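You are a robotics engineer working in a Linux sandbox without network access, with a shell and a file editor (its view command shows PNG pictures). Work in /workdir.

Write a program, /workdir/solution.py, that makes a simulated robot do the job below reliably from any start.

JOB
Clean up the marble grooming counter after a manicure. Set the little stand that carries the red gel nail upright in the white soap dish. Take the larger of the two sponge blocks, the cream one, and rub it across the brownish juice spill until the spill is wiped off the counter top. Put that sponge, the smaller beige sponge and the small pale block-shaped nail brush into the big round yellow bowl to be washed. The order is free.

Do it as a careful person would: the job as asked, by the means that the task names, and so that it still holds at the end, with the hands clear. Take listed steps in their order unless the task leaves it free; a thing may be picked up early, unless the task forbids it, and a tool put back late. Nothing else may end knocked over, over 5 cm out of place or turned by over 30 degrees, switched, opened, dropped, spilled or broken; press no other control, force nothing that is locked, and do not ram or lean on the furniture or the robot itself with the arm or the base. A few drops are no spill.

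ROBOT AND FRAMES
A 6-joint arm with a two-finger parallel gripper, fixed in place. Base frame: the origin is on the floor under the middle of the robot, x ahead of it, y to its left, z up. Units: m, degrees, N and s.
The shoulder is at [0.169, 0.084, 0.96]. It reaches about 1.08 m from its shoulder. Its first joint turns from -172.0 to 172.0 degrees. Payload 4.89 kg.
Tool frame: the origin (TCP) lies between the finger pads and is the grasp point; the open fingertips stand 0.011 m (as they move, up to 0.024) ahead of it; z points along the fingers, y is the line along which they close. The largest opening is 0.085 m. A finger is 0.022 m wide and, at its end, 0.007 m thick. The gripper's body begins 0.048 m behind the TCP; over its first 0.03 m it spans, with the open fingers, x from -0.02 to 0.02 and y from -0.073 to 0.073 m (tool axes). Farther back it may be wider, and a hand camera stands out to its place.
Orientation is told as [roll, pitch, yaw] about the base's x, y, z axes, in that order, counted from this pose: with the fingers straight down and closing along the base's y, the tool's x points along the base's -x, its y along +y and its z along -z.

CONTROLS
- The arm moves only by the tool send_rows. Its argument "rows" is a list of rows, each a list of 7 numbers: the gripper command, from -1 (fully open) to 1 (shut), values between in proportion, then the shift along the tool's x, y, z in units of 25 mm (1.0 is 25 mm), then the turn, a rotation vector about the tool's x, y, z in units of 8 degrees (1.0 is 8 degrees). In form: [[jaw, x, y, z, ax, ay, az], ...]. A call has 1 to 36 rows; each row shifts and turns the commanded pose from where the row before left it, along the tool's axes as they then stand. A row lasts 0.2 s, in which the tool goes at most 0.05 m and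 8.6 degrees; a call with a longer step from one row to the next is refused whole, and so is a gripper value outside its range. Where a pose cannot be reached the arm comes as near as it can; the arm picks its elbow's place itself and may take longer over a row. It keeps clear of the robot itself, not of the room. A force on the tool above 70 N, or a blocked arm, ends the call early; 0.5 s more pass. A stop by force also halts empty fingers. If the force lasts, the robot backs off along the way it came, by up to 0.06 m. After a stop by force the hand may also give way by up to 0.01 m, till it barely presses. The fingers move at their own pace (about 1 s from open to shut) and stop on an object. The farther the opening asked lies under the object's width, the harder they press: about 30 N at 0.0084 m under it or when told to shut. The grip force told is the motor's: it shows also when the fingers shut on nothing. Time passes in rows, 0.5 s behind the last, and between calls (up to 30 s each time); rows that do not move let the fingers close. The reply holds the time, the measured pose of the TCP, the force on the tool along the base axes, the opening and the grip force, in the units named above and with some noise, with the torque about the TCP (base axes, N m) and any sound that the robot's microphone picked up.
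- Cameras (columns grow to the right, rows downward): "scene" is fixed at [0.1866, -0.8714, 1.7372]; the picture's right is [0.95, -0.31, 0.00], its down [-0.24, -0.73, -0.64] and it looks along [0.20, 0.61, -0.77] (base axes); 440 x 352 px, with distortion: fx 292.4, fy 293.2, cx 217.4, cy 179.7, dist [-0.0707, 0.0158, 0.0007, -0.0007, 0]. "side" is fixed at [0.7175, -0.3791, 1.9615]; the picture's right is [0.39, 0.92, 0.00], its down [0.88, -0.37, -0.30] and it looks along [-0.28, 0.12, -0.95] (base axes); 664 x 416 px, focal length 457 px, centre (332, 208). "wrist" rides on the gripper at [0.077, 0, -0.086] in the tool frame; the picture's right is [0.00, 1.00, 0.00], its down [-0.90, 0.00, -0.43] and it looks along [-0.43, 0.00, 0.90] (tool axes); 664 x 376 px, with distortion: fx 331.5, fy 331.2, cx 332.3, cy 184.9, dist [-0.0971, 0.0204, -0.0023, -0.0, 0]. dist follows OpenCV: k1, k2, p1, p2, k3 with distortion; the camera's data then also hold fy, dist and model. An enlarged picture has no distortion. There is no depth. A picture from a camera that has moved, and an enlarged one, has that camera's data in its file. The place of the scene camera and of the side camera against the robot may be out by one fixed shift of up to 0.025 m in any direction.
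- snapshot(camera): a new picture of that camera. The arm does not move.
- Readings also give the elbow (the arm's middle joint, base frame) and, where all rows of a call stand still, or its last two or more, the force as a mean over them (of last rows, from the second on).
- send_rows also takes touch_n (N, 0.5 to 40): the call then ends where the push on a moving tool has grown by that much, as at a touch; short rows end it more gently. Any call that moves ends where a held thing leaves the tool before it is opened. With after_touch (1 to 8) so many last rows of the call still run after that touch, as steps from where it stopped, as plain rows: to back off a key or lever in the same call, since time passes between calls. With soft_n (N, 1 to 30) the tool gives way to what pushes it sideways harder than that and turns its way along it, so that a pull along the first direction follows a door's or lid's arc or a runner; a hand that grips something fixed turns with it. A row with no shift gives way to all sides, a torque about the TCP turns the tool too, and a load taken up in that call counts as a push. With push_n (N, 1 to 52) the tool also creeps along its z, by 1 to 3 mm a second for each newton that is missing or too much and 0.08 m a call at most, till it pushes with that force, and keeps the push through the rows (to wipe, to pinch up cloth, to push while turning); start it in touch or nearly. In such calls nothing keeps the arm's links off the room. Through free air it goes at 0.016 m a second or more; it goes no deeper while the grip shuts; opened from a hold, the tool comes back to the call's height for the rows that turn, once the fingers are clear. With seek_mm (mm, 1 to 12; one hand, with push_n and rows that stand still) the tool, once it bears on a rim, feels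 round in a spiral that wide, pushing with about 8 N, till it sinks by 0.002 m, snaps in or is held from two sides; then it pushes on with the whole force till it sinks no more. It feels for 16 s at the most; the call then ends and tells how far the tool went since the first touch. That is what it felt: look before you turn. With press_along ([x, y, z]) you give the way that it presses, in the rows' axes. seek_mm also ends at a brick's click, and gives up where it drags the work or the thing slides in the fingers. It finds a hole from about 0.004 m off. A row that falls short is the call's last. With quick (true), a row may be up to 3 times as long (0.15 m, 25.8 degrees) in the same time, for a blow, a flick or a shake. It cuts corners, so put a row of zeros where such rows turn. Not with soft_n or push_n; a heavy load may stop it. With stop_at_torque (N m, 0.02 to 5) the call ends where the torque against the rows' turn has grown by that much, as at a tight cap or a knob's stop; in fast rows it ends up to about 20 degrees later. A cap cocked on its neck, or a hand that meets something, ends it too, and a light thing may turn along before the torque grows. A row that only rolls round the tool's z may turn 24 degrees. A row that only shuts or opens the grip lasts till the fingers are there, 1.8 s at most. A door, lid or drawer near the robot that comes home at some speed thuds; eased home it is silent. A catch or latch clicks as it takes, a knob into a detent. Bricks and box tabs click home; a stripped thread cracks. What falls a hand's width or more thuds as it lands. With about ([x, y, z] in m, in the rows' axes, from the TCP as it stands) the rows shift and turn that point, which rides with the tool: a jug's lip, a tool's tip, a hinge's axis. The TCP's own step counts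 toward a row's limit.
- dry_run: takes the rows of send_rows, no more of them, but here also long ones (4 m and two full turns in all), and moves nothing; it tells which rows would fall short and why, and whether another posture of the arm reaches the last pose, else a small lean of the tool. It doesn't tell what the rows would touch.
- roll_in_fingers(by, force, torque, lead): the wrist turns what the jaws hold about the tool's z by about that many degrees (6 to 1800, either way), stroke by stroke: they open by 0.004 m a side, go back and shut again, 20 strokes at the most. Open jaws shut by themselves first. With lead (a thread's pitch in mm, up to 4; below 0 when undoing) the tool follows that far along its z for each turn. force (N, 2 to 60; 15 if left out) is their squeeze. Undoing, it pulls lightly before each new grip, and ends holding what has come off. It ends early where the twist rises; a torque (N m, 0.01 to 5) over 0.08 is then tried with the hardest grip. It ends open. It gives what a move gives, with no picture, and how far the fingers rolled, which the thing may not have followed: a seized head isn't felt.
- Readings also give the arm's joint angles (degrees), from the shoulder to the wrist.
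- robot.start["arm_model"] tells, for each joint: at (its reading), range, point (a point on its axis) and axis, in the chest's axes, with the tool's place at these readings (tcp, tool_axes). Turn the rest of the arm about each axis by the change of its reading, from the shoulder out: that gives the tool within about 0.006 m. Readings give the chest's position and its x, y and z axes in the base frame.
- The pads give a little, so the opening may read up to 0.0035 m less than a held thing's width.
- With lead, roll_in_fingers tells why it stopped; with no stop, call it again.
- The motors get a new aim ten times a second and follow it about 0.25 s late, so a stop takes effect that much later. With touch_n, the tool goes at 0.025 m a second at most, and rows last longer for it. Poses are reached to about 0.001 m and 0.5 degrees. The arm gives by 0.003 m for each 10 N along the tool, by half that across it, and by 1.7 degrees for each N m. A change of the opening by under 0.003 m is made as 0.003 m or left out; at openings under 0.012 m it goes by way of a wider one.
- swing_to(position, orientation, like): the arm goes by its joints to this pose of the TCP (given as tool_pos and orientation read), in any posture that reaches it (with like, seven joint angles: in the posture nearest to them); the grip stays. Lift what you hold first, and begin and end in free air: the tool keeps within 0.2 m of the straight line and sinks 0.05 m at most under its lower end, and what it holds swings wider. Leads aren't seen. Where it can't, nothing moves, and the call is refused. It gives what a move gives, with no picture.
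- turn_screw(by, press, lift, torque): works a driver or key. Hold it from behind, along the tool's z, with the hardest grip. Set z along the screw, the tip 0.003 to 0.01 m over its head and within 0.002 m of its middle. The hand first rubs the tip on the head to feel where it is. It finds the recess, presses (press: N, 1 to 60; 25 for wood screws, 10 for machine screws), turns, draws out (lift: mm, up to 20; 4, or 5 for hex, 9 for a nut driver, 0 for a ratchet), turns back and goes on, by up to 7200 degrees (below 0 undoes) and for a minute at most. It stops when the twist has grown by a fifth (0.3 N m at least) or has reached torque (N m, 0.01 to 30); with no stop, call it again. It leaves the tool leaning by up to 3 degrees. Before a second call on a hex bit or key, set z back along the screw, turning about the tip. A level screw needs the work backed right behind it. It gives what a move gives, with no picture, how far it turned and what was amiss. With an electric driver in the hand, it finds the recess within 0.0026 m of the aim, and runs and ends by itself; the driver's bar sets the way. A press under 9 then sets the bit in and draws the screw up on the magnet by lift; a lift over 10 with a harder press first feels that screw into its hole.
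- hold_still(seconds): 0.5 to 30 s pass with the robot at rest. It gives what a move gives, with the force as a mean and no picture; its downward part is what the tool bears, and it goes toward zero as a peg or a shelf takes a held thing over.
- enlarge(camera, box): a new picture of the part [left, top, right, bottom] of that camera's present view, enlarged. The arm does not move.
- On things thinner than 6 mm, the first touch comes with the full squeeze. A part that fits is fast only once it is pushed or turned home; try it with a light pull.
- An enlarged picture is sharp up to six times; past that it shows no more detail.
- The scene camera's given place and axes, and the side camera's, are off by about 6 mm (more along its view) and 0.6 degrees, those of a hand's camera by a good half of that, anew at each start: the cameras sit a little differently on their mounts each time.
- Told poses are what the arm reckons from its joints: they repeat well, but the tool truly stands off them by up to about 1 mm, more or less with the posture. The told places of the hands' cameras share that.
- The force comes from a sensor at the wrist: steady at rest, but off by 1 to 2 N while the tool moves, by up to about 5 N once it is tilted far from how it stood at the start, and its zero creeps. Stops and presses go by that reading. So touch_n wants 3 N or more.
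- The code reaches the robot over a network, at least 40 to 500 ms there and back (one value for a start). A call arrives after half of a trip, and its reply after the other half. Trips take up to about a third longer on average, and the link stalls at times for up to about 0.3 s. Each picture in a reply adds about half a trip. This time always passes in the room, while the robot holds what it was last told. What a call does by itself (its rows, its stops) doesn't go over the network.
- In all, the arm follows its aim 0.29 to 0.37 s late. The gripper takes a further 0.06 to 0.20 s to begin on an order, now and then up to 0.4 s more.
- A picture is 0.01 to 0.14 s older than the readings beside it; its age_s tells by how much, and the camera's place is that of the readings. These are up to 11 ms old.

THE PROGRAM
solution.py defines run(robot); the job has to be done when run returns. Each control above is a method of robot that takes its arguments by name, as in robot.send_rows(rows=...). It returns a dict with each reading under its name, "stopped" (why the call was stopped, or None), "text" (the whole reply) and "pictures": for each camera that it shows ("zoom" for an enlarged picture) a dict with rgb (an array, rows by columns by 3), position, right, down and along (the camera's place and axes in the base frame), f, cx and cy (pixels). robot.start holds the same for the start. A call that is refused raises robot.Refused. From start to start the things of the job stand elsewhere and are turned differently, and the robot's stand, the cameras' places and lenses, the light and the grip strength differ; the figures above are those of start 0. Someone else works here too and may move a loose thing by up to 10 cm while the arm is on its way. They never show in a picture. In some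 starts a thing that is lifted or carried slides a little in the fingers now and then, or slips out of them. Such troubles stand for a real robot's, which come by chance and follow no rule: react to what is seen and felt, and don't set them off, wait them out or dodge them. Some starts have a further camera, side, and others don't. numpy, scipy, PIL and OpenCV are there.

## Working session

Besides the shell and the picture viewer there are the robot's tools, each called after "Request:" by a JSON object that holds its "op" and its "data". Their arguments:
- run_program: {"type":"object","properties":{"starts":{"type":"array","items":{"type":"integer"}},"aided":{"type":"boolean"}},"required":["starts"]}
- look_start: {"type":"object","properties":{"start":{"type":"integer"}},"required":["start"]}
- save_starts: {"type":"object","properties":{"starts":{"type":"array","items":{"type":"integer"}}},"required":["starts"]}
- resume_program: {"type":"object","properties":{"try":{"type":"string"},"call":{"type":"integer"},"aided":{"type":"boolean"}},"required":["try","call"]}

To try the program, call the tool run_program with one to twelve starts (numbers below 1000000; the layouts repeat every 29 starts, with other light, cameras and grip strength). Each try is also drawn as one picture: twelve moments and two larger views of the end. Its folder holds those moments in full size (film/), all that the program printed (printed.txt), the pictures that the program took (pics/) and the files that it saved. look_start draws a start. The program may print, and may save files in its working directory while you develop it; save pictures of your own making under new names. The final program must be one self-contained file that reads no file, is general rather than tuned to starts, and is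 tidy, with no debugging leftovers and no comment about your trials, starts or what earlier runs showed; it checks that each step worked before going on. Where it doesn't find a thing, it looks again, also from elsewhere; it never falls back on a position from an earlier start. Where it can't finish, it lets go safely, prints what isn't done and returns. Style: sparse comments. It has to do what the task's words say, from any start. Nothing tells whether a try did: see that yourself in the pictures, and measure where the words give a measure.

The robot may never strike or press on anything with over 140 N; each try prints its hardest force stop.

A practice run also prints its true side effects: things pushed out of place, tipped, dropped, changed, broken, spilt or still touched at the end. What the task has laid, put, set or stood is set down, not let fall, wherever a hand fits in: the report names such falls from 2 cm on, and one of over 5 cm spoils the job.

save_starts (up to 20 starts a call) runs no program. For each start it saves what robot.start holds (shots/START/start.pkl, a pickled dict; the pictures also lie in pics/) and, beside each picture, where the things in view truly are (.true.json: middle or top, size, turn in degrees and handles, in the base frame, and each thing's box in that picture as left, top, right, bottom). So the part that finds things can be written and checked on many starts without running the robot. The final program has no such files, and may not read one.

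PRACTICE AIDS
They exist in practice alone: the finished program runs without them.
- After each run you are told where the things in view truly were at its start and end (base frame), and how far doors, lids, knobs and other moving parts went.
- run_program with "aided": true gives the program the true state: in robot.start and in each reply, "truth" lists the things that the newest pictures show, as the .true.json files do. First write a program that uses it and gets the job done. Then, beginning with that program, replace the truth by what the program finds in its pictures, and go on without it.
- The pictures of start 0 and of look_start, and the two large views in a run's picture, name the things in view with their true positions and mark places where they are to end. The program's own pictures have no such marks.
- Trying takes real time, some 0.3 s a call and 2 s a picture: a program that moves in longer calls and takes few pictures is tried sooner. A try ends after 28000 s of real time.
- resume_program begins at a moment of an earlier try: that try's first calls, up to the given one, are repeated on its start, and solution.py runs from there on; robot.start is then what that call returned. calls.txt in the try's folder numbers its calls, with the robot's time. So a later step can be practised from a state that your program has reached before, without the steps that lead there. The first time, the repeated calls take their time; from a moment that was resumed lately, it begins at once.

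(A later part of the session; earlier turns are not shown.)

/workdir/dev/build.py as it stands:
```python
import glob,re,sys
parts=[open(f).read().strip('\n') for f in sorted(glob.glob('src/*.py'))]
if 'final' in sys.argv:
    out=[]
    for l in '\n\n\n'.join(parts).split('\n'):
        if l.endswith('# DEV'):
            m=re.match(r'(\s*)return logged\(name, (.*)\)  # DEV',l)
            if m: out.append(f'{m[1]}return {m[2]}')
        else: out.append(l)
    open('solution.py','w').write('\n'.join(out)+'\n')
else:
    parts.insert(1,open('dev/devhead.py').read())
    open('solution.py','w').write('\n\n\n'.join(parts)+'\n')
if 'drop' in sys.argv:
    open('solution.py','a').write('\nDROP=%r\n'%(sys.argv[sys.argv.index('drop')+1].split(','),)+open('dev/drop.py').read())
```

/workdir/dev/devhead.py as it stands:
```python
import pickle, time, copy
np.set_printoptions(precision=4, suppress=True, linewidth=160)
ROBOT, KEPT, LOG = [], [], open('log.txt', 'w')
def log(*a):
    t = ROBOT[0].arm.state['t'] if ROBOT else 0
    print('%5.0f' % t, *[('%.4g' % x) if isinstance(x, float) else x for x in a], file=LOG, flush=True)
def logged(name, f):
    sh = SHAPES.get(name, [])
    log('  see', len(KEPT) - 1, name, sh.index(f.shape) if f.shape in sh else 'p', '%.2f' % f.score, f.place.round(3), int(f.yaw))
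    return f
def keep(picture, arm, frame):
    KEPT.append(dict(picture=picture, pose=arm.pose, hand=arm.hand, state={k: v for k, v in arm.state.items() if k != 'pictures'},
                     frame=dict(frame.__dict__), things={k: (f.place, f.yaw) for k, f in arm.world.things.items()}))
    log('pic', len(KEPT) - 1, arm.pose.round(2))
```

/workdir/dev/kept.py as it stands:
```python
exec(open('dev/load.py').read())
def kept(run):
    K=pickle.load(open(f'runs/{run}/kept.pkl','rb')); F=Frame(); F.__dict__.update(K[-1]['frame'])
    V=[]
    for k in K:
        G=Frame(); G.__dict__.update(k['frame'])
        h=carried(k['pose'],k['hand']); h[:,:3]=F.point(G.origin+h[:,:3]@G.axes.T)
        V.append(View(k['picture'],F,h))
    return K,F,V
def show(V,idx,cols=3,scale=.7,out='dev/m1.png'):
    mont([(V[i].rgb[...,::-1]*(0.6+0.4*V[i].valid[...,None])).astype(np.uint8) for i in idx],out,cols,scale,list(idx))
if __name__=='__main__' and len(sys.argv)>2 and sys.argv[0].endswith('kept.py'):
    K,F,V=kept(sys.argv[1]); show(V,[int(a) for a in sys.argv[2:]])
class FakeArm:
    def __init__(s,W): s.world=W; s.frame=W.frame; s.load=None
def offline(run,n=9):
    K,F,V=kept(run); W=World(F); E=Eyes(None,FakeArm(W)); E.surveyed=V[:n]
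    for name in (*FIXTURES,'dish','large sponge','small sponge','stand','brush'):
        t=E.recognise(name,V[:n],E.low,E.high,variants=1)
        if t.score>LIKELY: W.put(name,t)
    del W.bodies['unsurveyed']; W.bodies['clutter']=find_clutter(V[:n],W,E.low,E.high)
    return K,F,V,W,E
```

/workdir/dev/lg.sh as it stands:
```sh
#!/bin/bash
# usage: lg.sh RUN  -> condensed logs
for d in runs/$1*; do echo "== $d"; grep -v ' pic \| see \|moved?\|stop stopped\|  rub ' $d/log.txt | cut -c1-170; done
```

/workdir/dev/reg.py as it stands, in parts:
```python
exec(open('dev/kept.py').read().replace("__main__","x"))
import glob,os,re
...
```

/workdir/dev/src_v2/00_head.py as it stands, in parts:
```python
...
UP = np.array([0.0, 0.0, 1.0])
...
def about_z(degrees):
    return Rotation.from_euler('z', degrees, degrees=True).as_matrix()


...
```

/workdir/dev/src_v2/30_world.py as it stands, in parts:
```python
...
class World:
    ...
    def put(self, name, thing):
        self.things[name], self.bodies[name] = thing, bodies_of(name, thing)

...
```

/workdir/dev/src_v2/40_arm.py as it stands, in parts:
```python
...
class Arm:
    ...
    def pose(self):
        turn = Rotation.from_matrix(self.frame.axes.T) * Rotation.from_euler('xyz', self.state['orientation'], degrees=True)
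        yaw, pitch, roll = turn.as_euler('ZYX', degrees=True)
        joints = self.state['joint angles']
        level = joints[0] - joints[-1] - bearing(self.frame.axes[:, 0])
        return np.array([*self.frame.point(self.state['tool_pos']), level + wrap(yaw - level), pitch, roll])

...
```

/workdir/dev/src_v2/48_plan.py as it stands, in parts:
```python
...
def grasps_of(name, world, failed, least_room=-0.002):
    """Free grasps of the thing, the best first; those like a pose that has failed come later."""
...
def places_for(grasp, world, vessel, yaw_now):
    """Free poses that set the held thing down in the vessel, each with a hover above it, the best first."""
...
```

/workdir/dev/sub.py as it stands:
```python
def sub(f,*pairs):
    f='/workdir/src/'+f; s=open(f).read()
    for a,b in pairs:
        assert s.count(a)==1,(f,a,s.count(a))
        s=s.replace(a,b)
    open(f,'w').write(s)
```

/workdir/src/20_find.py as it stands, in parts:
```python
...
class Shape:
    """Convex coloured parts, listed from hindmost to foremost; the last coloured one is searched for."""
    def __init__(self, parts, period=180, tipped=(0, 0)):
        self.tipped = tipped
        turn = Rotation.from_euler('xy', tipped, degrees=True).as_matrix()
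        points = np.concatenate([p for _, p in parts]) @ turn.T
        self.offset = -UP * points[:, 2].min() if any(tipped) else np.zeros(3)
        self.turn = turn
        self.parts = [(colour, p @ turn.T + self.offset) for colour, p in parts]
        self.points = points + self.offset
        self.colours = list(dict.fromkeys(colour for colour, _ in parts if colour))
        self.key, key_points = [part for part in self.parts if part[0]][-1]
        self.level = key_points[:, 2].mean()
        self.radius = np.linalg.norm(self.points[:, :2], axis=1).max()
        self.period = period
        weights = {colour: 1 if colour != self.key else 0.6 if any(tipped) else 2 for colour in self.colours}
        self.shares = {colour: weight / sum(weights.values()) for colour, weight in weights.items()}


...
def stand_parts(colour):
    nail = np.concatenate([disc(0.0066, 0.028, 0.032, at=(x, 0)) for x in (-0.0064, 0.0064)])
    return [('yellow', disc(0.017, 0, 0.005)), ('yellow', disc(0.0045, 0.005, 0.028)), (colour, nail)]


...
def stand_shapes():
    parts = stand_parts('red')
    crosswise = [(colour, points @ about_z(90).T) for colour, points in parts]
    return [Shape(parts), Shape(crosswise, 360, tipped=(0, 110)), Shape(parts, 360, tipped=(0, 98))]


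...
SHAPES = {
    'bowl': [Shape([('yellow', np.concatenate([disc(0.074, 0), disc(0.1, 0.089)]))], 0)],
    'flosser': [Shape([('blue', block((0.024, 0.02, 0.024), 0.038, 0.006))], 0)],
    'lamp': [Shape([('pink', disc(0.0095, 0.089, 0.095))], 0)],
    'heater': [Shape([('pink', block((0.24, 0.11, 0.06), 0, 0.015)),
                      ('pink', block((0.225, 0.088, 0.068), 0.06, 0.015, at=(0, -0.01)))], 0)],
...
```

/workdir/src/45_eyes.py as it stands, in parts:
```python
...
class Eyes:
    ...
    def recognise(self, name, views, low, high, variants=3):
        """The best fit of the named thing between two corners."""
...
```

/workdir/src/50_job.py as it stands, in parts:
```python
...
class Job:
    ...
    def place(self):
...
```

View /workdir/dev/m1.png

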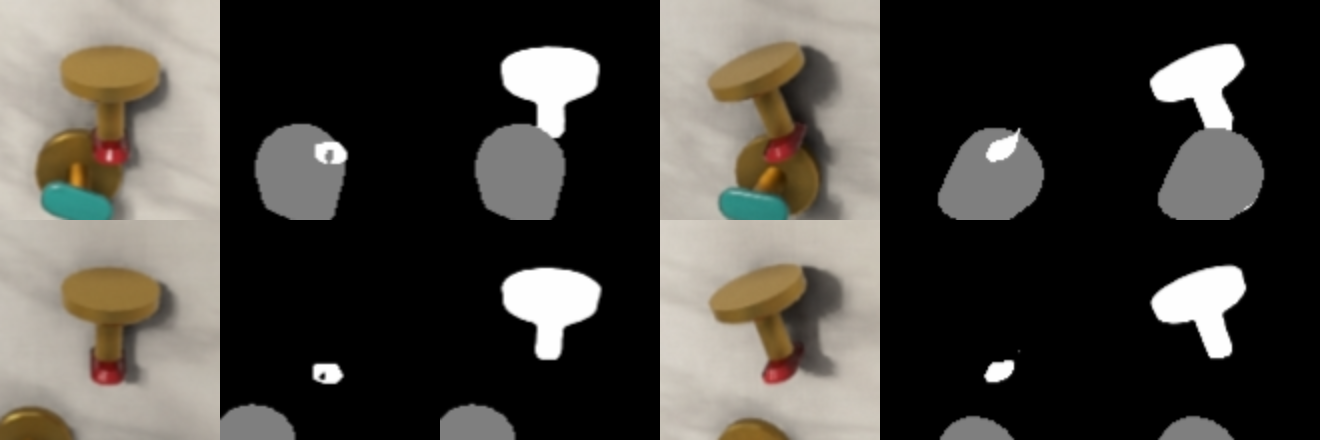

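```bash
cd /workdir && grep -n "offset" src/*.py; python - <<'E'
exec(open('dev/sub.py').read())
sub('20_find.py',
("""        self.tipped = tipped
        turn = Rotation.from_euler('xy', tipped, degrees=True).as_matrix()
        points = np.concatenate([p for _, p in parts]) @ turn.T
        self.offset = -UP * points[:, 2].min() if any(tipped) else np.zeros(3)
        self.turn = turn
        self.parts = [(colour, p @ turn.T + self.offset) for colour, p in parts]
        self.points = points + self.offset
""","""        self.period, self.tipped = period, tipped
        self.turn = Rotation.from_euler('xy', tipped, degrees=True).as_matrix()
        self.parts = [(colour, points @ self.turn.T) for colour, points in parts]
        if any(tipped):
            origin = (*self.parts[-1][1].mean(0)[:2], min(points[:, 2].min() for _, points in self.parts))
            self.parts = [(colour, points - origin) for colour, points in self.parts]
        self.points = np.concatenate([points for _, points in self.parts])
"""),
("""        self.period = period
        weights""","""        weights"""))
E
cat > dev/t1.py <<'E'
exec(open('dev/kept.py').read().replace("__main__","x"))
import time
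for run,L in (('015_start11',([31],[32],[31,32],[33],[34],[33,34],[61],[62],[61,62])),('014_start11',([31],[32],[31,32],[35],[36],[35,36],[50],[51],[50,51]))):
    K,F,V,W,E=offline(run,13)
    for idx in L:
        f=E.recognise('stand',[V[i] for i in idx],np.array([0.14,-0.2]),np.array([0.38,0.0])); print(idx,SHAPES['stand'].index(f.shape),round(f.score,2),f.place.round(3),f.yaw)
    W.put('stand',f)
    for g in itertools.islice(grasps_of('stand',W,[]),2):
        print('grasp',g.pose.round(3),g.opening)
        b=W.bodies.pop('stand'); 
        for p,h in itertools.islice(places_for(g,W,None,g.pose[3]),2): print('  place',p.round(3))
        W.bodies['stand']=b
E
python dev/t1.py
```

```text
src/20_find.py:62:        self.offset = -UP * points[:, 2].min() if any(tipped) else np.zeros(3)
src/20_find.py:64:        self.parts = [(colour, p @ turn.T + self.offset) for colour, p in parts]
src/20_find.py:65:        self.points = points + self.offset
src/30_world.py:126:        offset = (thing.place - self.things[vessel].place) @ about_z(self.things[vessel].yaw)
src/30_world.py:127:        return np.linalg.norm(offset[:2] / INSIDE[vessel]) < 1
[31] 2 0.58 [ 0.27  -0.105  0.   ] 199.0
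[32] 2 0.59 [ 0.27  -0.105  0.   ] 199.0
[31, 32] 2 0.58 [ 0.27  -0.105  0.   ] 199.0
[33] 2 0.55 [ 0.269 -0.105  0.   ] 198.0
[34] 2 0.54 [ 0.27  -0.106  0.   ] 199.0
[33, 34] 2 0.54 [ 0.27  -0.105  0.   ] 199.0
[61] 2 0.59 [ 0.27  -0.105  0.   ] 199.0
[62] 1 0.52 [ 0.273 -0.102  0.   ] 196.0
[61, 62] 2 0.54 [ 0.27  -0.104  0.   ] 197.0
grasp [  0.288  -0.099   0.032  17.    -40.      0.   ] 0.056
  place [ 0.004 -0.17   0.021  0.    60.     0.   ]
  place [ 0.004 -0.19   0.021  0.    60.     0.   ]
grasp [   0.288   -0.099    0.032 -163.      40.       0.   ] 0.056
  place [   0.006   -0.17     0.025 -180.     -40.       0.   ]
  place [   0.006   -0.19     0.025 -180.     -40.       0.   ]
[31] 2 0.69 [ 0.238 -0.091  0.   ] 209.0
[32] 2 0.74 [ 0.238 -0.092  0.   ] 213.0
[31, 32] 2 0.71 [ 0.238 -0.091  0.   ] 210.0
[35] 2 0.65 [ 0.236 -0.094  0.   ] 211.0
[36] 2 0.49 [ 0.238 -0.092  0.   ] 208.0
[35, 36] 2 0.54 [ 0.237 -0.093  0.   ] 210.0
[50] 2 0.69 [ 0.237 -0.093  0.   ] 211.0
[51] 2 0.56 [ 0.239 -0.092  0.   ] 211.0
[50, 51] 2 0.61 [ 0.238 -0.093  0.   ] 211.0
grasp [   0.261   -0.079    0.03  -149.       0.       0.   ] 0.056
  place [   0.007   -0.174    0.026 -120.     -40.       0.   ]
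  place [   0.017   -0.19     0.026 -180.     -40.       0.   ]
grasp [ 0.261 -0.079  0.03  31.     0.     0.   ] 0.056
  place [ 0.016 -0.19   0.021  0.    60.     0.   ]
  place [-0.004 -0.17   0.021  0.    60.     0.   ]
```

```bash
cd /workdir && python - <<'E'
exec(open('dev/sub.py').read())
sub('20_find.py',
("""    parts = stand_parts('red')
    crosswise = [(colour, points @ about_z(90).T) for colour, points in parts]
    return [Shape(parts), Shape(crosswise, 360, tipped=(0, 110)), Shape(parts, 360, tipped=(0, 98))]
""","""    foot, stem, nail = parts = stand_parts('red')
    crosswise = [(colour, points @ about_z(90).T) for colour, points in parts]
    on_end = [foot, nail, stem, ('red', nail[1][nail[1][:, 0] < 0])]
    return [Shape(parts), Shape(crosswise, 360, tipped=(0, 110)), Shape(on_end, 360, tipped=(0, 98))]
"""))
E
python dev/t1.py | grep '^\['; python dev/build.py drop stand && python -c "import solution"
```

```text
[31] 2 0.67 [ 0.269 -0.105  0.   ] 198.0
[32] 2 0.64 [ 0.269 -0.104  0.   ] 198.0
[31, 32] 2 0.65 [ 0.269 -0.105  0.   ] 199.0
[33] 2 0.58 [ 0.269 -0.106  0.   ] 200.0
[34] 2 0.53 [ 0.269 -0.106  0.   ] 200.0
[33, 34] 2 0.55 [ 0.269 -0.106  0.   ] 200.0
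[61] 2 0.63 [ 0.269 -0.104  0.   ] 197.0
[62] 1 0.52 [ 0.273 -0.102  0.   ] 196.0
[61, 62] 2 0.57 [ 0.269 -0.104  0.   ] 196.0
[31] 2 0.8 [ 0.237 -0.092  0.   ] 210.0
[32] 2 0.78 [ 0.238 -0.092  0.   ] 211.0
[31, 32] 2 0.78 [ 0.238 -0.092  0.   ] 211.0
[35] 2 0.63 [ 0.237 -0.093  0.   ] 211.0
[36] 2 0.49 [ 0.237 -0.093  0.   ] 209.0
[35, 36] 2 0.56 [ 0.237 -0.093  0.   ] 211.0
[50] 2 0.73 [ 0.237 -0.093  0.   ] 210.0
[51] 2 0.56 [ 0.238 -0.092  0.   ] 210.0
[50, 51] 2 0.64 [ 0.238 -0.092  0.   ] 210.0
```

Request:
{"op": "run_program", "data": {"starts": [11,14]}}

```text
start 11: the program ran to its end; ended at 406 s after 237 calls; force stops 0; side effects: none; picture: runs/016_start11/film.png
truly, at the start (base frame, m): gel nail stand middle [0.578, -0.134, 0.856], turned -142.0 degrees; soap dish top [0.233, -0.559, 0.845], turned -45.0 degrees; face sponge middle [0.53, -0.742, 0.855]; spinbowl top [0.75, -0.113, 0.844], turned -45.0 degrees; makeup sponge middle [0.495, -0.354, 0.854]; nail brush middle [0.386, -0.365, 0.846], turned 100.0 degrees; flosser wand middle [0.541, -0.569, 1.056], turned -135.0 degrees
truly, at the end (base frame, m): gel nail stand middle [0.233, -0.561, 0.86], turned 168.0 degrees; soap dish top [0.233, -0.559, 0.845], turned -45.0 degrees; face sponge middle [0.758, -0.083, 0.859]; spinbowl top [0.75, -0.113, 0.844], turned -45.0 degrees; makeup sponge middle [0.769, -0.15, 0.858]; nail brush middle [0.73, -0.145, 0.85], turned 95.0 degrees; soap dish middle [0.233, -0.559, 0.863], turned -45.0 degrees; hair dryer middle [0.254, -0.727, 0.882], turned 175.0 degrees; hair dryer switch middle [0.21, -0.761, 0.882], turned to -0.0 degrees (shut 0.0, open 50.0); flosser hose middle [0.518, -0.647, 0.918]; flosser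 wand middle [0.541, -0.569, 1.056], turned -135.0 degrees; flosser dial middle [0.559, -0.545, 0.89], turned to 0.0 degrees (shut 0.0, open 180.0); hairbrush middle [0.043, -0.722, 0.86], turned -130.0 degrees; water flosser middle [0.608, -0.594, 0.929], turned -135.0 degrees; creams drawer middle [0.235, -0.711, 0.65], slid to 0.0 (shut 0.0, open 0.343); gel nail stand middle [0.559, -0.247, 0.856], turned -123.0 degrees
truly, parts that move: flosser dial turns from 0 (shut) to 180 (open) degrees: 0 at the start, 0 to 0 on the way, 0 at the end; demister switch turns from 0 (shut) to 50 (open) degrees: -0 at the start, -0 to -0 on the way, -0 at the end; nail lamp button slides from 0 (shut) to 3 (open) mm: -0 at the start, -0 to -0 on the way, -0 at the end; hair dryer switch turns from 0 (shut) to 50 (open) degrees: -0 at the start, -0 to -0 on the way, -0 at the end; roller heater switch turns from 0 (shut) to 50 (open) degrees: -0 at the start, -0 to -0 on the way, -0 at the end; roller heater lid turns from 0 (shut) to 105 (open) degrees: -0 at the start, -0 to -0 on the way, -0 at the end; towel warmer dial turns from 0 (shut) to 180 (open) degrees: 0 at the start, 0 to 0 on the way, 0 at the end; towel warmer door turns from 0 (shut) to 105 (open) degrees: 0 at the start, 0 to 0 on the way, 0 at the end
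All done.

start 14: the program ran to its end; ended at 452 s after 238 calls; force stops 0; side effects: none; picture: runs/016_start14/film.png
truly, at the start (base frame, m): gel nail stand middle [0.434, -0.192, 0.856], turned -9.0 degrees; soap dish top [0.198, -0.452, 0.845], turned -45.0 degrees; face sponge middle [0.495, -0.636, 0.855]; spinbowl top [0.714, -0.007, 0.844], turned -45.0 degrees; makeup sponge middle [0.46, -0.247, 0.854]; nail brush middle [0.484, -0.438, 0.846], turned 135.0 degrees; gel nail stand middle [0.523, -0.141, 0.856], turned -123.0 degrees; nail lamp button middle [0.679, -0.297, 0.932], slid to -0.0 (shut 0.0, open 0.003); drip bowl middle [0.714, -0.007, 0.884], turned -45.0 degrees; nail lamp middle [0.693, -0.268, 0.884], turned -135.0 degrees; flosser wand middle [0.506, -0.463, 1.056], turned -135.0 degrees
truly, at the end (base frame, m): gel nail stand middle [0.195, -0.454, 0.86], turned 108.0 degrees; soap dish top [0.198, -0.452, 0.845], turned -45.0 degrees; face sponge middle [0.692, -0.029, 0.859]; spinbowl top [0.714, -0.007, 0.844], turned -45.0 degrees; makeup sponge middle [0.728, 0.037, 0.858]; nail brush middle [0.756, -0.022, 0.85], turned 137.0 degrees; soap dish middle [0.198, -0.452, 0.863], turned -45.0 degrees; hair dryer switch middle [0.177, -0.66, 0.882], turned to -0.0 degrees (shut 0.0, open 50.0); hair dryer middle [0.222, -0.626, 0.882], turned 175.0 degrees; hairbrush middle [0.008, -0.616, 0.86], turned -130.0 degrees; flosser hose middle [0.483, -0.54, 0.918]; creams drawer middle [0.2, -0.605, 0.65], slid to 0.0 (shut 0.0, open 0.343); flosser wand middle [0.506, -0.463, 1.056], turned -135.0 degrees; flosser dial middle [0.524, -0.439, 0.89], turned to 0.0 degrees (shut 0.0, open 180.0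); hair dryer cord middle [0.212, -0.846, 0.855]; water flosser middle [0.573, -0.488, 0.929], turned -135.0 degrees
truly, parts that move: nail lamp button slides from 0 (shut) to 3 (open) mm: -0 at the start, -0 to -0 on the way, -0 at the end; flosser dial turns from 0 (shut) to 180 (open) degrees: 0 at the start, 0 to 0 on the way, 0 at the end; demister switch turns from 0 (shut) to 50 (open) degrees: -0 at the start, -0 to -0 on the way, -0 at the end; hair dryer switch turns from 0 (shut) to 50 (open) degrees: -0 at the start, -0 to -0 on the way, -0 at the end; roller heater switch turns from 0 (shut) to 50 (open) degrees: -0 at the start, -0 to -0 on the way, -0 at the end; roller heater lid turns from 0 (shut) to 105 (open) degrees: -0 at the start, -0 to -0 on the way, -0 at the end; wax warmer lid turns from 0 (shut) to 105 (open) degrees: -0 at the start, -0 to -0 on the way, -0 at the end; wax warmer dial turns from 0 (shut) to 180 (open) degrees: 0 at the start, 0 to 0 on the way, 0 at the end
All done.
```

```bash
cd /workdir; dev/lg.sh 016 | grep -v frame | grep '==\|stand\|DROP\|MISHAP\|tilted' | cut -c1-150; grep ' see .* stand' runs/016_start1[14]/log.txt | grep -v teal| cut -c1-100
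```

```text
== runs/016_start11
  182 grasp stand [  0.3136  -0.023    0.0361 -98.      -5.       0.    ] w 0.0132 0.0352 room 0.01329 0.1099
  204 tilted [175.5, 81.3, 58.5] [  0.2809  -0.101    0.0775  13.5     81.3    175.5   ]
  207 DROPPED stand [   0.2814   -0.0993    0.0719 -161.7      81.2      -0.1   ] 0
  207 MISHAP stand dropped on purpose [   0.2814   -0.0993    0.0719 -161.7      81.2      -0.1   ] 0.0601 0
  215 grasp stand [  0.2875  -0.0969   0.0318  19.     -40.       0.    ] w 0.034 0.056 room 0.01531 0.06
  245 set stand None True [ 0.1217 -0.0834  0.0211 30.     60.      0.    ] [-0.0006 -0.0004 -0.      0.2     0.2    -0.1   ] [-0.5, 1.4, 2.3]
  254 grasp stand [   0.1068   -0.0925    0.0352 -152.        0.        0.    ] w 0.0132 0.0352 room 0.03 0
  281 set stand dish True [  -0.2312   -0.0813    0.0397 -147.       -0.2       0.    ] [-0.0007 -0.0005 -0.0013 -0.1    -0.1    -0.2   ] [-0.1, -0.2,
== runs/016_start14
  205 grasp stand [   0.1635   -0.066     0.0352 -143.        0.        0.    ] w 0.0132 0.0352 room 0.03 0
  227 tilted [174.6, 83.5, 88.4] [  0.0079  -0.1572   0.0745  43.4     83.5    174.6   ]
  231 DROPPED stand [   0.0073   -0.1569    0.0726 -128.2      78.5       3.    ] 43
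  231 MISHAP stand dropped on purpose [   0.0073   -0.1569    0.0726 -128.2      78.5       3.    ] 0.0604 0
  241 grasp stand [  -0.0119   -0.1427    0.0323 -112.       35.        0.    ] w 0.034 0.056 room 0.02045 0.12
  268 set stand None True [  -0.0113   -0.1363    0.0248 -120.      -40.        0.    ] [ 0.0003 -0.0003  0.0003  0.1    -0.2     0.1   ] [0.1, 0.2, 0
  279 grasp stand [  -0.0148   -0.1507    0.0352 -213.        0.        0.    ] w 0.0132 0.0352 room 0.03 0
  307 set stand dish True [  -0.1897   -0.0829    0.041  -207.       -0.3       0.    ] [-0.0002  0.     -0.0013  0.3     0.      0.    ] [1.2, -0.1, 
runs/016_start11/log.txt:   52   see 13 stand 0 0.68 [ 0.314 -0.024  0.   ] 80
runs/016_start11/log.txt:  178   see 26 stand 0 0.42 [ 0.314 -0.023  0.   ] 85
runs/016_start11/log.txt:  182   see 27 stand 0 0.62 [ 0.313 -0.023  0.   ] 82
runs/016_start11/log.txt:  188   see 28 stand 0 0.86 [ 0.314 -0.025  0.   ] 82
runs/016_start11/log.txt:  213   see 29 stand 2 0.67 [ 0.269 -0.103  0.   ] 199
runs/016_start11/log.txt:  215   see 30 stand 2 0.63 [ 0.269 -0.103  0.   ] 199
runs/016_start11/log.txt:  225   see 31 stand 2 0.73 [ 0.269 -0.103  0.   ] 199
runs/016_start11/log.txt:  251   see 32 stand 0 0.70 [ 0.107 -0.092  0.   ] 31
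runs/016_start11/log.txt:  254   see 33 stand 0 0.75 [ 0.107 -0.093  0.   ] 28
runs/016_start11/log.txt:  262   see 34 stand 0 0.86 [ 0.106 -0.092  0.   ] 25
runs/016_start11/log.txt:  286   see 36 stand 0 0.85 [-0.232 -0.082  0.005] 34
runs/016_start11/log.txt:  289   see 37 stand 0 0.82 [-0.232 -0.082  0.005] 36
runs/016_start11/log.txt:  402   see 50 stand 0 0.84 [-0.232 -0.082  0.005] 35
runs/016_start11/log.txt:  405   see 51 stand 0 0.83 [-0.232 -0.082  0.005] 33
runs/016_start14/log.txt:   57   see 13 stand 0 0.68 [ 0.164 -0.066  0.   ] 40
runs/016_start14/log.txt:  201   see 26 stand 0 0.85 [ 0.164 -0.066  0.   ] 37
runs/016_start14/log.txt:  205   see 27 stand 0 0.83 [ 0.164 -0.066  0.   ] 37
runs/016_start14/log.txt:  210   see 28 stand 0 0.85 [ 0.163 -0.066  0.   ] 31
runs/016_start14/log.txt:  236   see 29 stand 1 0.66 [-0.019 -0.159  0.   ] 247
runs/016_start14/log.txt:  241   see 30 stand 1 0.67 [-0.019 -0.159  0.   ] 248
runs/016_start14/log.txt:  248   see 31 stand 1 0.56 [-0.019 -0.161  0.   ] 249
runs/016_start14/log.txt:  275   see 32 stand 0 0.84 [-0.015 -0.151  0.   ] 147
runs/016_start14/log.txt:  279   see 33 stand 0 0.83 [-0.015 -0.151  0.   ] 147
runs/016_start14/log.txt:  287   see 34 stand 0 0.85 [-0.015 -0.15   0.   ] 143
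runs/016_start14/log.txt:  313   see 36 stand 0 0.84 [-0.191 -0.082  0.005] 157
runs/016_start14/log.txt:  317   see 37 stand 0 0.82 [-0.191 -0.082  0.005] 149
runs/016_start14/log.txt:  448   see 50 stand 0 0.84 [-0.191 -0.082  0.005] 152
runs/016_start14/log.txt:  452   see 51 stand 0 0.82 [-0.191 -0.082  0.005] 152
```

```bash
cd /workdir && rm -rf dev/src_v2 && cp -r src dev/src_v2 && python dev/build.py && python -c "import solution" && tail -3 solution.py
```

```text
    pickle.dump(KEPT, open('kept.pkl', 'wb'))  # DEV
    undone = [words for name, words in UNDONE.items() if not job.done[name]]
    print('Not done, or not seen to be: ' + '; '.join(undone) + '.' if undone else 'All done.')
```

Request:
{"op": "run_program", "data": {"starts": [8,15,16,17,18,19,31,33]}}

```text
start 8: the program ran to its end; ended at 355 s after 193 calls; force stops 0; side effects: none; picture: runs/017_start8/film.png
truly, at the start (base frame, m): gel nail stand middle [0.608, -0.136, 0.856], turned -4.0 degrees; soap dish top [0.198, -0.453, 0.845], turned -45.0 degrees; face sponge middle [0.495, -0.636, 0.855]; spinbowl top [0.703, 0.009, 0.844], turned -47.0 degrees; makeup sponge middle [0.46, -0.248, 0.854]; nail brush middle [0.736, -0.097, 0.846], turned 106.0 degrees
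truly, at the end (base frame, m): gel nail stand middle [0.197, -0.456, 0.86], turned 0.0 degrees; soap dish top [0.198, -0.453, 0.845], turned -45.0 degrees; face sponge middle [0.679, 0.001, 0.859]; spinbowl top [0.703, 0.009, 0.844], turned -47.0 degrees; makeup sponge middle [0.738, 0.036, 0.858]; nail brush middle [0.736, -0.022, 0.85], turned 103.0 degrees; soap dish middle [0.198, -0.453, 0.863], turned -45.0 degrees; hair dryer middle [0.219, -0.621, 0.882], turned 175.0 degrees; hair dryer switch middle [0.174, -0.655, 0.882], turned to -0.0 degrees (shut 0.0, open 50.0); flosser hose middle [0.483, -0.541, 0.918]; hairbrush middle [0.008, -0.616, 0.86], turned -130.0 degrees; flosser wand middle [0.506, -0.463, 1.056], turned -135.0 degrees; flosser dial middle [0.524, -0.439, 0.89], turned to 0.0 degrees (shut 0.0, open 180.0); water flosser middle [0.573, -0.488, 0.929], turned -135.0 degrees; hair dryer cord middle [0.209, -0.843, 0.855]; demister switch middle [0.555, -0.668, 1.125], turned to -0.0 degrees (shut 0.0, open 50.0)
truly, parts that move: flosser dial turns from 0 (shut) to 180 (open) degrees: 0 at the start, 0 to 0 on the way, 0 at the end; demister switch turns from 0 (shut) to 50 (open) degrees: -0 at the start, -0 to -0 on the way, -0 at the end; hair dryer switch turns from 0 (shut) to 50 (open) degrees: -0 at the start, -0 to -0 on the way, -0 at the end; nail lamp button slides from 0 (shut) to 3 (open) mm: -0 at the start, -0 to -0 on the way, -0 at the end; roller heater switch turns from 0 (shut) to 50 (open) degrees: -0 at the start, -0 to -0 on the way, -0 at the end; roller heater lid turns from 0 (shut) to 105 (open) degrees: -0 at the start, -0 to -0 on the way, -0 at the end; towel warmer dial turns from 0 (shut) to 180 (open)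 degrees: 0 at the start, 0 to 0 on the way, 0 at the end; towel warmer door turns from 0 (shut) to 105 (open) degrees: 0 at the start, 0 to 0 on the way, 0 at the end
All done.

start 15: the program ran to its end; ended at 544 s after 289 calls; force stops 0; side effects: none; picture: runs/017_start15/film.png
truly, at the start (base frame, m): gel nail stand middle [0.515, -0.214, 0.856], turned 84.0 degrees; soap dish top [0.233, -0.488, 0.845], turned -45.0 degrees; face sponge middle [0.53, -0.672, 0.855]; spinbowl top [0.75, -0.042, 0.844], turned -45.0 degrees; makeup sponge middle [0.495, -0.283, 0.854]; nail brush middle [0.556, -0.418, 0.846], turned 80.0 degrees; flosser wand middle [0.541, -0.499, 1.056], turned -135.0 degrees; soap dish middle [0.233, -0.488, 0.863], turned -45.0 degrees
truly, at the end (base frame, m): gel nail stand middle [0.515, -0.214, 0.856], turned 84.0 degrees; soap dish top [0.233, -0.488, 0.845], turned -45.0 degrees; face sponge middle [0.725, -0.042, 0.859]; spinbowl top [0.75, -0.042, 0.844], turned -45.0 degrees; makeup sponge middle [0.788, -0.015, 0.858]; nail brush middle [0.77, -0.077, 0.85], turned 85.0 degrees; flosser wand middle [0.541, -0.499, 1.056], turned -135.0 degrees; nail lamp button middle [0.714, -0.332, 0.932], slid to -0.0 (shut 0.0, open 0.003); water flosser middle [0.608, -0.523, 0.929], turned -135.0 degrees; flosser dial middle [0.559, -0.474, 0.89], turned to 0.0 degrees (shut 0.0, open 180.0); nail lamp middle [0.728, -0.304, 0.884], turned -135.0 degrees; nail lamp plug middle [0.819, -0.508, 0.97], turned -135.0 degrees; flosser hose middle [0.518, -0.576, 0.918]; nail lamp cord middle [0.8, -0.47, 0.868]; water flosser plug middle [0.642, -0.685, 0.97], turned -135.0 degrees; gel nail stand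 middle [0.559, -0.177, 0.856], turned -123.0 degrees
truly, parts that move: nail lamp button slides from 0 (shut) to 3 (open) mm: -0 at the start, -0 to -0 on the way, -0 at the end; flosser dial turns from 0 (shut) to 180 (open) degrees: 0 at the start, 0 to 0 on the way, 0 at the end; demister switch turns from 0 (shut) to 50 (open) degrees: -0 at the start, -0 to -0 on the way, -0 at the end; hair dryer switch turns from 0 (shut) to 50 (open) degrees: -0 at the start, -0 to -0 on the way, -0 at the end; roller heater switch turns from 0 (shut) to 50 (open) degrees: -0 at the start, -0 to -0 on the way, -0 at the end; roller heater lid turns from 0 (shut) to 105 (open) degrees: -0 at the start, -0 to -0 on the way, -0 at the end; wax warmer dial turns from 0 (shut) to 180 (open) degrees: 0 at the start, 0 to 0 on the way, 0 at the end; wax warmer lid turns from 0 (shut) to 105 (open) degrees: -0 at the start, -0 to -0 on the way, -0 at the end
Not done, or not seen to be: the stand with the red nail is not upright in the dish.

start 16: the program ran to its end; ended at 356 s after 193 calls; force stops 0; side effects: none; picture: runs/017_start16/film.png
truly, at the start (base frame, m): gel nail stand middle [0.551, -0.143, 0.856], turned 17.0 degrees; soap dish top [0.198, -0.523, 0.845], turned -45.0 degrees; face sponge middle [0.495, -0.707, 0.855]; spinbowl top [0.714, -0.077, 0.844], turned -45.0 degrees; makeup sponge middle [0.46, -0.318, 0.854]; nail brush middle [0.526, -0.457, 0.846], turned -178.0 degrees; flosser wand middle [0.506, -0.534, 1.056], turned -135.0 degrees; nail lamp button middle [0.679, -0.367, 0.932], slid to -0.0 (shut 0.0, open 0.003); gel nail stand middle [0.523, -0.212, 0.856], turned -123.0 degrees; nail lamp middle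 [0.693, -0.339, 0.884], turned -135.0 degrees; flosser dial middle [0.524, -0.509, 0.89], turned to 0.0 degrees (shut 0.0, open 180.0); water flosser middle [0.573, -0.558, 0.929], turned -135.0 degrees
truly, at the end (base frame, m): gel nail stand middle [0.196, -0.524, 0.86], turned -30.0 degrees; soap dish top [0.198, -0.523, 0.845], turned -45.0 degrees; face sponge middle [0.707, -0.095, 0.859]; spinbowl top [0.718, -0.076, 0.844], turned -45.0 degrees; makeup sponge middle [0.756, -0.054, 0.858]; nail brush middle [0.704, -0.035, 0.85], turned -164.0 degrees; soap dish middle [0.198, -0.523, 0.863], turned -45.0 degrees; hair dryer switch middle [0.175, -0.726, 0.882], turned to -0.0 degrees (shut 0.0, open 50.0); hair dryer middle [0.219, -0.691, 0.882], turned 175.0 degrees; hairbrush middle [0.008, -0.686, 0.86], turned -130.0 degrees; flosser hose middle [0.483, -0.611, 0.918]; flosser wand middle [0.506, -0.534, 1.056], turned -135.0 degrees; flosser dial middle [0.524, -0.509, 0.89], turned to 0.0 degrees (shut 0.0, open 180.0); hair dryer cord middle [0.21, -0.913, 0.855]; water flosser middle [0.573, -0.558, 0.929], turned -135.0 degrees; demister switch middle [0.555, -0.739, 1.125], turned to -0.0 degrees (shut 0.0, open 50.0)
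truly, parts that move: nail lamp button slides from 0 (shut) to 3 (open) mm: -0 at the start, -0 to -0 on the way, -0 at the end; flosser dial turns from 0 (shut) to 180 (open) degrees: 0 at the start, 0 to 0 on the way, 0 at the end; demister switch turns from 0 (shut) to 50 (open) degrees: -0 at the start, -0 to -0 on the way, -0 at the end; hair dryer switch turns from 0 (shut) to 50 (open) degrees: -0 at the start, -0 to -0 on the way, -0 at the end; roller heater switch turns from 0 (shut) to 50 (open) degrees: -0 at the start, -0 to -0 on the way, -0 at the end; towel warmer dial turns from 0 (shut) to 180 (open) degrees: 0 at the start, 0 to 0 on the way, 0 at the end; roller heater lid turns from 0 (shut) to 105 (open) degrees: -0 at the start, -0 to -0 on the way, -0 at the end; towel warmer door turns from 0 (shut) to 105 (open) degrees: 0 at the start, 0 to 0 on the way, 0 at the end
All done.

start 17: the program ran to its end; ended at 436 s after 269 calls; force stops 0; side effects: none; picture: runs/017_start17/film.png
truly, at the start (base frame, m): gel nail stand middle [0.578, -0.086, 0.856], turned -131.0 degrees; soap dish top [0.234, -0.488, 0.845], turned -45.0 degrees; face sponge middle [0.531, -0.672, 0.855]; spinbowl top [0.75, -0.042, 0.844], turned -45.0 degrees; makeup sponge middle [0.495, -0.283, 0.854]; nail brush middle [0.555, -0.4, 0.846], turned -102.0 degrees; gel nail stand middle [0.559, -0.177, 0.856], turned -123.0 degrees
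truly, at the end (base frame, m): gel nail stand middle [0.236, -0.488, 0.86], turned -129.0 degrees; soap dish top [0.234, -0.488, 0.845], turned -45.0 degrees; face sponge middle [0.774, -0.05, 0.859]; spinbowl top [0.75, -0.042, 0.844], turned -45.0 degrees; makeup sponge middle [0.707, -0.063, 0.858]; nail brush middle [0.73, -0.01, 0.85], turned -95.0 degrees; soap dish middle [0.234, -0.488, 0.863], turned -45.0 degrees; hair dryer middle [0.254, -0.656, 0.882], turned 175.0 degrees; hair dryer switch middle [0.21, -0.69, 0.882], turned to -0.0 degrees (shut 0.0, open 50.0); flosser hose middle [0.519, -0.576, 0.918]; hairbrush middle [0.044, -0.651, 0.86], turned -130.0 degrees; flosser wand middle [0.541, -0.498, 1.056], turned -135.0 degrees; flosser dial middle [0.559, -0.474, 0.89], turned to 0.0 degrees (shut 0.0, open 180.0); creams drawer middle [0.235, -0.64, 0.65], slid to 0.0 (shut 0.0, open 0.343); water flosser middle [0.608, -0.523, 0.929], turned -135.0 degrees; gel nail stand middle [0.559, -0.177, 0.856], turned -123.0 degrees
truly, parts that move: flosser dial turns from 0 (shut) to 180 (open) degrees: 0 at the start, 0 to 0 on the way, 0 at the end; demister switch turns from 0 (shut) to 50 (open) degrees: -0 at the start, -0 to -0 on the way, -0 at the end; hair dryer switch turns from 0 (shut) to 50 (open) degrees: -0 at the start, -0 to -0 on the way, -0 at the end; nail lamp button slides from 0 (shut) to 3 (open) mm: -0 at the start, -0 to -0 on the way, -0 at the end; roller heater switch turns from 0 (shut) to 50 (open) degrees: -0 at the start, -0 to -0 on the way, -0 at the end; roller heater lid turns from 0 (shut) to 105 (open) degrees: -0 at the start, -0 to -0 on the way, -0 at the end; towel warmer dial turns from 0 (shut) to 180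 (open) degrees: 0 at the start, 0 to 0 on the way, 0 at the end; towel warmer door turns from 0 (shut) to 105 (open) degrees: 0 at the start, 0 to 0 on the way, 0 at the end
All done.

start 18: the program ran to its end; ended at 415 s after 213 calls; force stops 0; side effects: none; picture: runs/017_start18/film.png
truly, at the start (base frame, m): gel nail stand middle [0.538, -0.114, 0.856], turned -3.0 degrees; soap dish top [0.127, -0.452, 0.845], turned -45.0 degrees; face sponge middle [0.425, -0.636, 0.855]; spinbowl top [0.643, -0.007, 0.844], turned -45.0 degrees; makeup sponge middle [0.389, -0.247, 0.854]; nail brush middle [0.422, -0.362, 0.846], turned -73.0 degrees; flosser wand middle [0.435, -0.463, 1.056], turned -135.0 degrees; soap dish middle [0.127, -0.452, 0.863], turned -45.0 degrees
truly, at the end (base frame, m): gel nail stand middle [0.127, -0.456, 0.86], turned -42.0 degrees; soap dish top [0.127, -0.452, 0.845], turned -45.0 degrees; face sponge middle [0.629, 0.016, 0.859]; spinbowl top [0.643, -0.007, 0.844], turned -45.0 degrees; makeup sponge middle [0.681, -0.031, 0.858]; nail brush middle [0.643, -0.05, 0.85], turned -57.0 degrees; soap dish middle [0.127, -0.452, 0.863], turned -45.0 degrees; hair dryer switch middle [0.104, -0.655, 0.882], turned to -0.0 degrees (shut 0.0, open 50.0); hair dryer middle [0.148, -0.621, 0.882], turned 175.0 degrees; hairbrush middle [-0.062, -0.616, 0.86], turned -130.0 degrees; flosser hose middle [0.413, -0.54, 0.918]; flosser wand middle [0.435, -0.463, 1.056], turned -135.0 degrees; flosser dial middle [0.453, -0.439, 0.89], turned to 0.0 degrees (shut 0.0, open 180.0); creams drawer middle [0.129, -0.605, 0.65], slid to 0.0 (shut 0.0, open 0.343); hair dryer cord middle [0.139, -0.842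, 0.855]; water flosser middle [0.502, -0.488, 0.929], turned -135.0 degrees
truly, parts that move: flosser dial turns from 0 (shut) to 180 (open) degrees: 0 at the start, 0 to 0 on the way, 0 at the end; nail lamp button slides from 0 (shut) to 3 (open) mm: -0 at the start, -0 to -0 on the way, -0 at the end; demister switch turns from 0 (shut) to 50 (open) degrees: -0 at the start, -0 to -0 on the way, -0 at the end; hair dryer switch turns from 0 (shut) to 50 (open) degrees: -0 at the start, -0 to -0 on the way, -0 at the end; roller heater switch turns from 0 (shut) to 50 (open) degrees: -0 at the start, -0 to -0 on the way, -0 at the end; roller heater lid turns from 0 (shut) to 105 (open) degrees: -0 at the start, -0 to -0 on the way, -0 at the end; wax warmer dial turns from 0 (shut) to 180 (open) degrees: 0 at the start, 0 to 0 on the way, 0 at the end; wax warmer lid turns from 0 (shut) to 105 (open) degrees: -0 at the start, -0 to -0 on the way, -0 at the end
All done.

start 19: the program ran to its end; ended at 345 s after 195 calls; force stops 0; side effects: none; picture: runs/017_start19/film.png
truly, at the start (base frame, m): gel nail stand middle [0.615, -0.048, 0.856], turned 87.0 degrees; soap dish top [0.233, -0.488, 0.845], turned -45.0 degrees; face sponge middle [0.53, -0.672, 0.855]; spinbowl top [0.75, -0.042, 0.844], turned -45.0 degrees; makeup sponge middle [0.495, -0.283, 0.854]; nail brush middle [0.563, -0.341, 0.846], turned 154.0 degrees; flosser wand middle [0.541, -0.499, 1.056], turned -135.0 degrees; flosser dial middle [0.559, -0.474, 0.89], turned to 0.0 degrees (shut 0.0, open 180.0); nail lamp button middle [0.714, -0.332, 0.932], slid to -0.0 (shut 0.0, open 0.003); water flosser middle [0.608, -0.523, 0.929], turned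 -135.0 degrees; flosser hose middle [0.518, -0.576, 0.918]; demister switch middle [0.59, -0.704, 1.125], turned to -0.0 degrees (shut 0.0, open 50.0); gel nail stand middle [0.559, -0.177, 0.856], turned -123.0 degrees
truly, at the end (base frame, m): gel nail stand middle [0.232, -0.489, 0.86], turned 78.0 degrees; soap dish top [0.233, -0.488, 0.845], turned -45.0 degrees; face sponge middle [0.742, -0.019, 0.859]; spinbowl top [0.75, -0.042, 0.844], turned -45.0 degrees; makeup sponge middle [0.789, -0.07, 0.858]; nail brush middle [0.732, -0.079, 0.85], turned -157.0 degrees; soap dish middle [0.233, -0.488, 0.863], turned -45.0 degrees; hair dryer switch middle [0.21, -0.69, 0.882], turned to -0.0 degrees (shut 0.0, open 50.0); hair dryer middle [0.254, -0.656, 0.882], turned 175.0 degrees; hairbrush middle [0.043, -0.651, 0.86], turned -130.0 degrees; flosser hose middle [0.518, -0.576, 0.918]; creams drawer middle [0.235, -0.64, 0.65], slid to 0.0 (shut 0.0, open 0.343); flosser wand middle [0.541, -0.499, 1.056], turned -135.0 degrees; flosser dial middle [0.559, -0.474, 0.89], turned to 0.0 degrees (shut 0.0, open 180.0); hair dryer cord middle [0.245, -0.878, 0.855]; water flosser middle [0.608, -0.523, 0.929], turned -135.0 degrees
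truly, parts that move: flosser dial turns from 0 (shut) to 180 (open) degrees: 0 at the start, 0 to 0 on the way, 0 at the end; nail lamp button slides from 0 (shut) to 3 (open) mm: -0 at the start, -0 to -0 on the way, -0 at the end; demister switch turns from 0 (shut) to 50 (open) degrees: -0 at the start, -0 to -0 on the way, -0 at the end; hair dryer switch turns from 0 (shut) to 50 (open) degrees: -0 at the start, -0 to -0 on the way, -0 at the end; roller heater switch turns from 0 (shut) to 50 (open) degrees: -0 at the start, -0 to -0 on the way, -0 at the end; roller heater lid turns from 0 (shut) to 105 (open) degrees: -0 at the start, -0 to -0 on the way, -0 at the end; towel warmer dial turns from 0 (shut) to 180 (open) degrees: 0 at the start, 0 to 0 on the way, 0 at the end; wax warmer dial turns from 0 (shut) to 180 (open) degrees: 0 at the start, 0 to 0 on the way, 0 at the end
All done.

start 31: the program ran to its end; ended at 349 s after 195 calls; force stops 0; side effects: none; picture: runs/017_start31/film.png
truly, at the start (base frame, m): gel nail stand middle [0.77, -0.016, 0.856], turned 28.0 degrees; soap dish top [0.269, -0.594, 0.845], turned -45.0 degrees; face sponge middle [0.566, -0.778, 0.855]; spinbowl top [0.785, -0.148, 0.844], turned -45.0 degrees; makeup sponge middle [0.53, -0.389, 0.854]; nail brush middle [0.584, -0.48, 0.846], turned -165.0 degrees; soap dish middle [0.269, -0.594, 0.863], turned -45.0 degrees; flosser wand middle [0.577, -0.604, 1.056], turned -135.0 degrees
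truly, at the end (base frame, m): gel nail stand middle [0.266, -0.595, 0.86], turned 33.0 degrees; soap dish top [0.269, -0.594, 0.845], turned -45.0 degrees; face sponge middle [0.805, -0.136, 0.859]; spinbowl top [0.785, -0.148, 0.844], turned -45.0 degrees; makeup sponge middle [0.739, -0.14, 0.858]; nail brush middle [0.76, -0.177, 0.85], turned -165.0 degrees; soap dish middle [0.269, -0.594, 0.863], turned -45.0 degrees; hair dryer middle [0.29, -0.762, 0.882], turned 175.0 degrees; hair dryer switch middle [0.245, -0.796, 0.882], turned to -0.0 degrees (shut 0.0, open 50.0); flosser hose middle [0.554, -0.682, 0.918]; flosser wand middle [0.577, -0.604, 1.056], turned -135.0 degrees; flosser dial middle [0.595, -0.58, 0.89], turned to 0.0 degrees (shut 0.0, open 180.0); hairbrush middle [0.079, -0.757, 0.86], turned -130.0 degrees; water flosser middle [0.644, -0.629, 0.929], turned -135.0 degrees; creams drawer middle [0.271, -0.746, 0.65], slid to 0.0 (shut 0.0, open 0.343); hair dryer cord middle [0.28, -0.984, 0.855]
truly, parts that move: flosser dial turns from 0 (shut) to 180 (open) degrees: 0 at the start, 0 to 0 on the way, 0 at the end; nail lamp button slides from 0 (shut) to 3 (open) mm: -0 at the start, -0 to -0 on the way, -0 at the end; demister switch turns from 0 (shut) to 50 (open) degrees: -0 at the start, -0 to -0 on the way, -0 at the end; third brown hair serum pump slides from 0 (shut) to 13 (open) mm: -0 at the start, -0 to -0 on the way, -0 at the end; hair dryer switch turns from 0 (shut) to 50 (open) degrees: -0 at the start, -0 to -0 on the way, -0 at the end; roller heater switch turns from 0 (shut) to 50 (open) degrees: -0 at the start, -0 to -0 on the way, -0 at the end; roller heater lid turns from 0 (shut) to 105 (open) degrees: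 -0 at the start, -0 to -0 on the way, -0 at the end; wax warmer lid turns from 0 (shut) to 105 (open) degrees: -0 at the start, -0 to -0 on the way, -0 at the end
All done.

start 33: the program ran to its end; ended at 375 s after 196 calls; force stops 0; side effects: none; picture: runs/017_start33/film.png
truly, at the start (base frame, m): gel nail stand middle [0.65, -0.004, 0.856], turned 175.0 degrees; soap dish top [0.234, -0.488, 0.845], turned -45.0 degrees; face sponge middle [0.531, -0.672, 0.855]; spinbowl top [0.754, -0.044, 0.844], turned -45.0 degrees; makeup sponge middle [0.495, -0.283, 0.854]; nail brush middle [0.395, -0.274, 0.846], turned 151.0 degrees
truly, at the end (base frame, m): gel nail stand middle [0.23, -0.49, 0.86], turned -124.0 degrees; soap dish top [0.234, -0.488, 0.845], turned -45.0 degrees; face sponge middle [0.733, -0.059, 0.859]; spinbowl top [0.754, -0.044, 0.844], turned -45.0 degrees; makeup sponge middle [0.799, -0.044, 0.858]; nail brush middle [0.772, -0.011, 0.85], turned -155.0 degrees; soap dish middle [0.234, -0.488, 0.863], turned -45.0 degrees; hair dryer switch middle [0.21, -0.69, 0.882], turned to -0.0 degrees (shut 0.0, open 50.0); hair dryer middle [0.254, -0.656, 0.882], turned 175.0 degrees; hairbrush middle [0.044, -0.651, 0.86], turned -130.0 degrees; flosser hose middle [0.519, -0.576, 0.918]; flosser wand middle [0.541, -0.498, 1.056], turned -135.0 degrees; flosser dial middle [0.559, -0.474, 0.89], turned to 0.0 degrees (shut 0.0, open 180.0); hair dryer cord middle [0.245, -0.878, 0.855]; water flosser middle [0.608, -0.523, 0.929], turned -135.0 degrees; demister switch middle [0.591, -0.703, 1.125], turned to -0.0 degrees (shut 0.0, open 50.0)
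truly, parts that move: flosser dial turns from 0 (shut) to 180 (open) degrees: 0 at the start, 0 to 0 on the way, 0 at the end; demister switch turns from 0 (shut) to 50 (open) degrees: -0 at the start, -0 to -0 on the way, -0 at the end; nail lamp button slides from 0 (shut) to 3 (open) mm: -0 at the start, -0 to -0 on the way, -0 at the end; hair dryer switch turns from 0 (shut) to 50 (open) degrees: -0 at the start, -0 to -0 on the way, -0 at the end; roller heater switch turns from 0 (shut) to 50 (open) degrees: -0 at the start, -0 to -0 on the way, -0 at the end; roller heater lid turns from 0 (shut) to 105 (open) degrees: -0 at the start, -0 to -0 on the way, -0 at the end; towel warmer dial turns from 0 (shut) to 180 (open) degrees: 0 at the start, 0 to 0 on the way, 0 at the end; towel warmer door turns from 0 (shut) to 105 (open) degrees: 0 at the start, 0 to 0 on the way, 0 at the end
All done.
```

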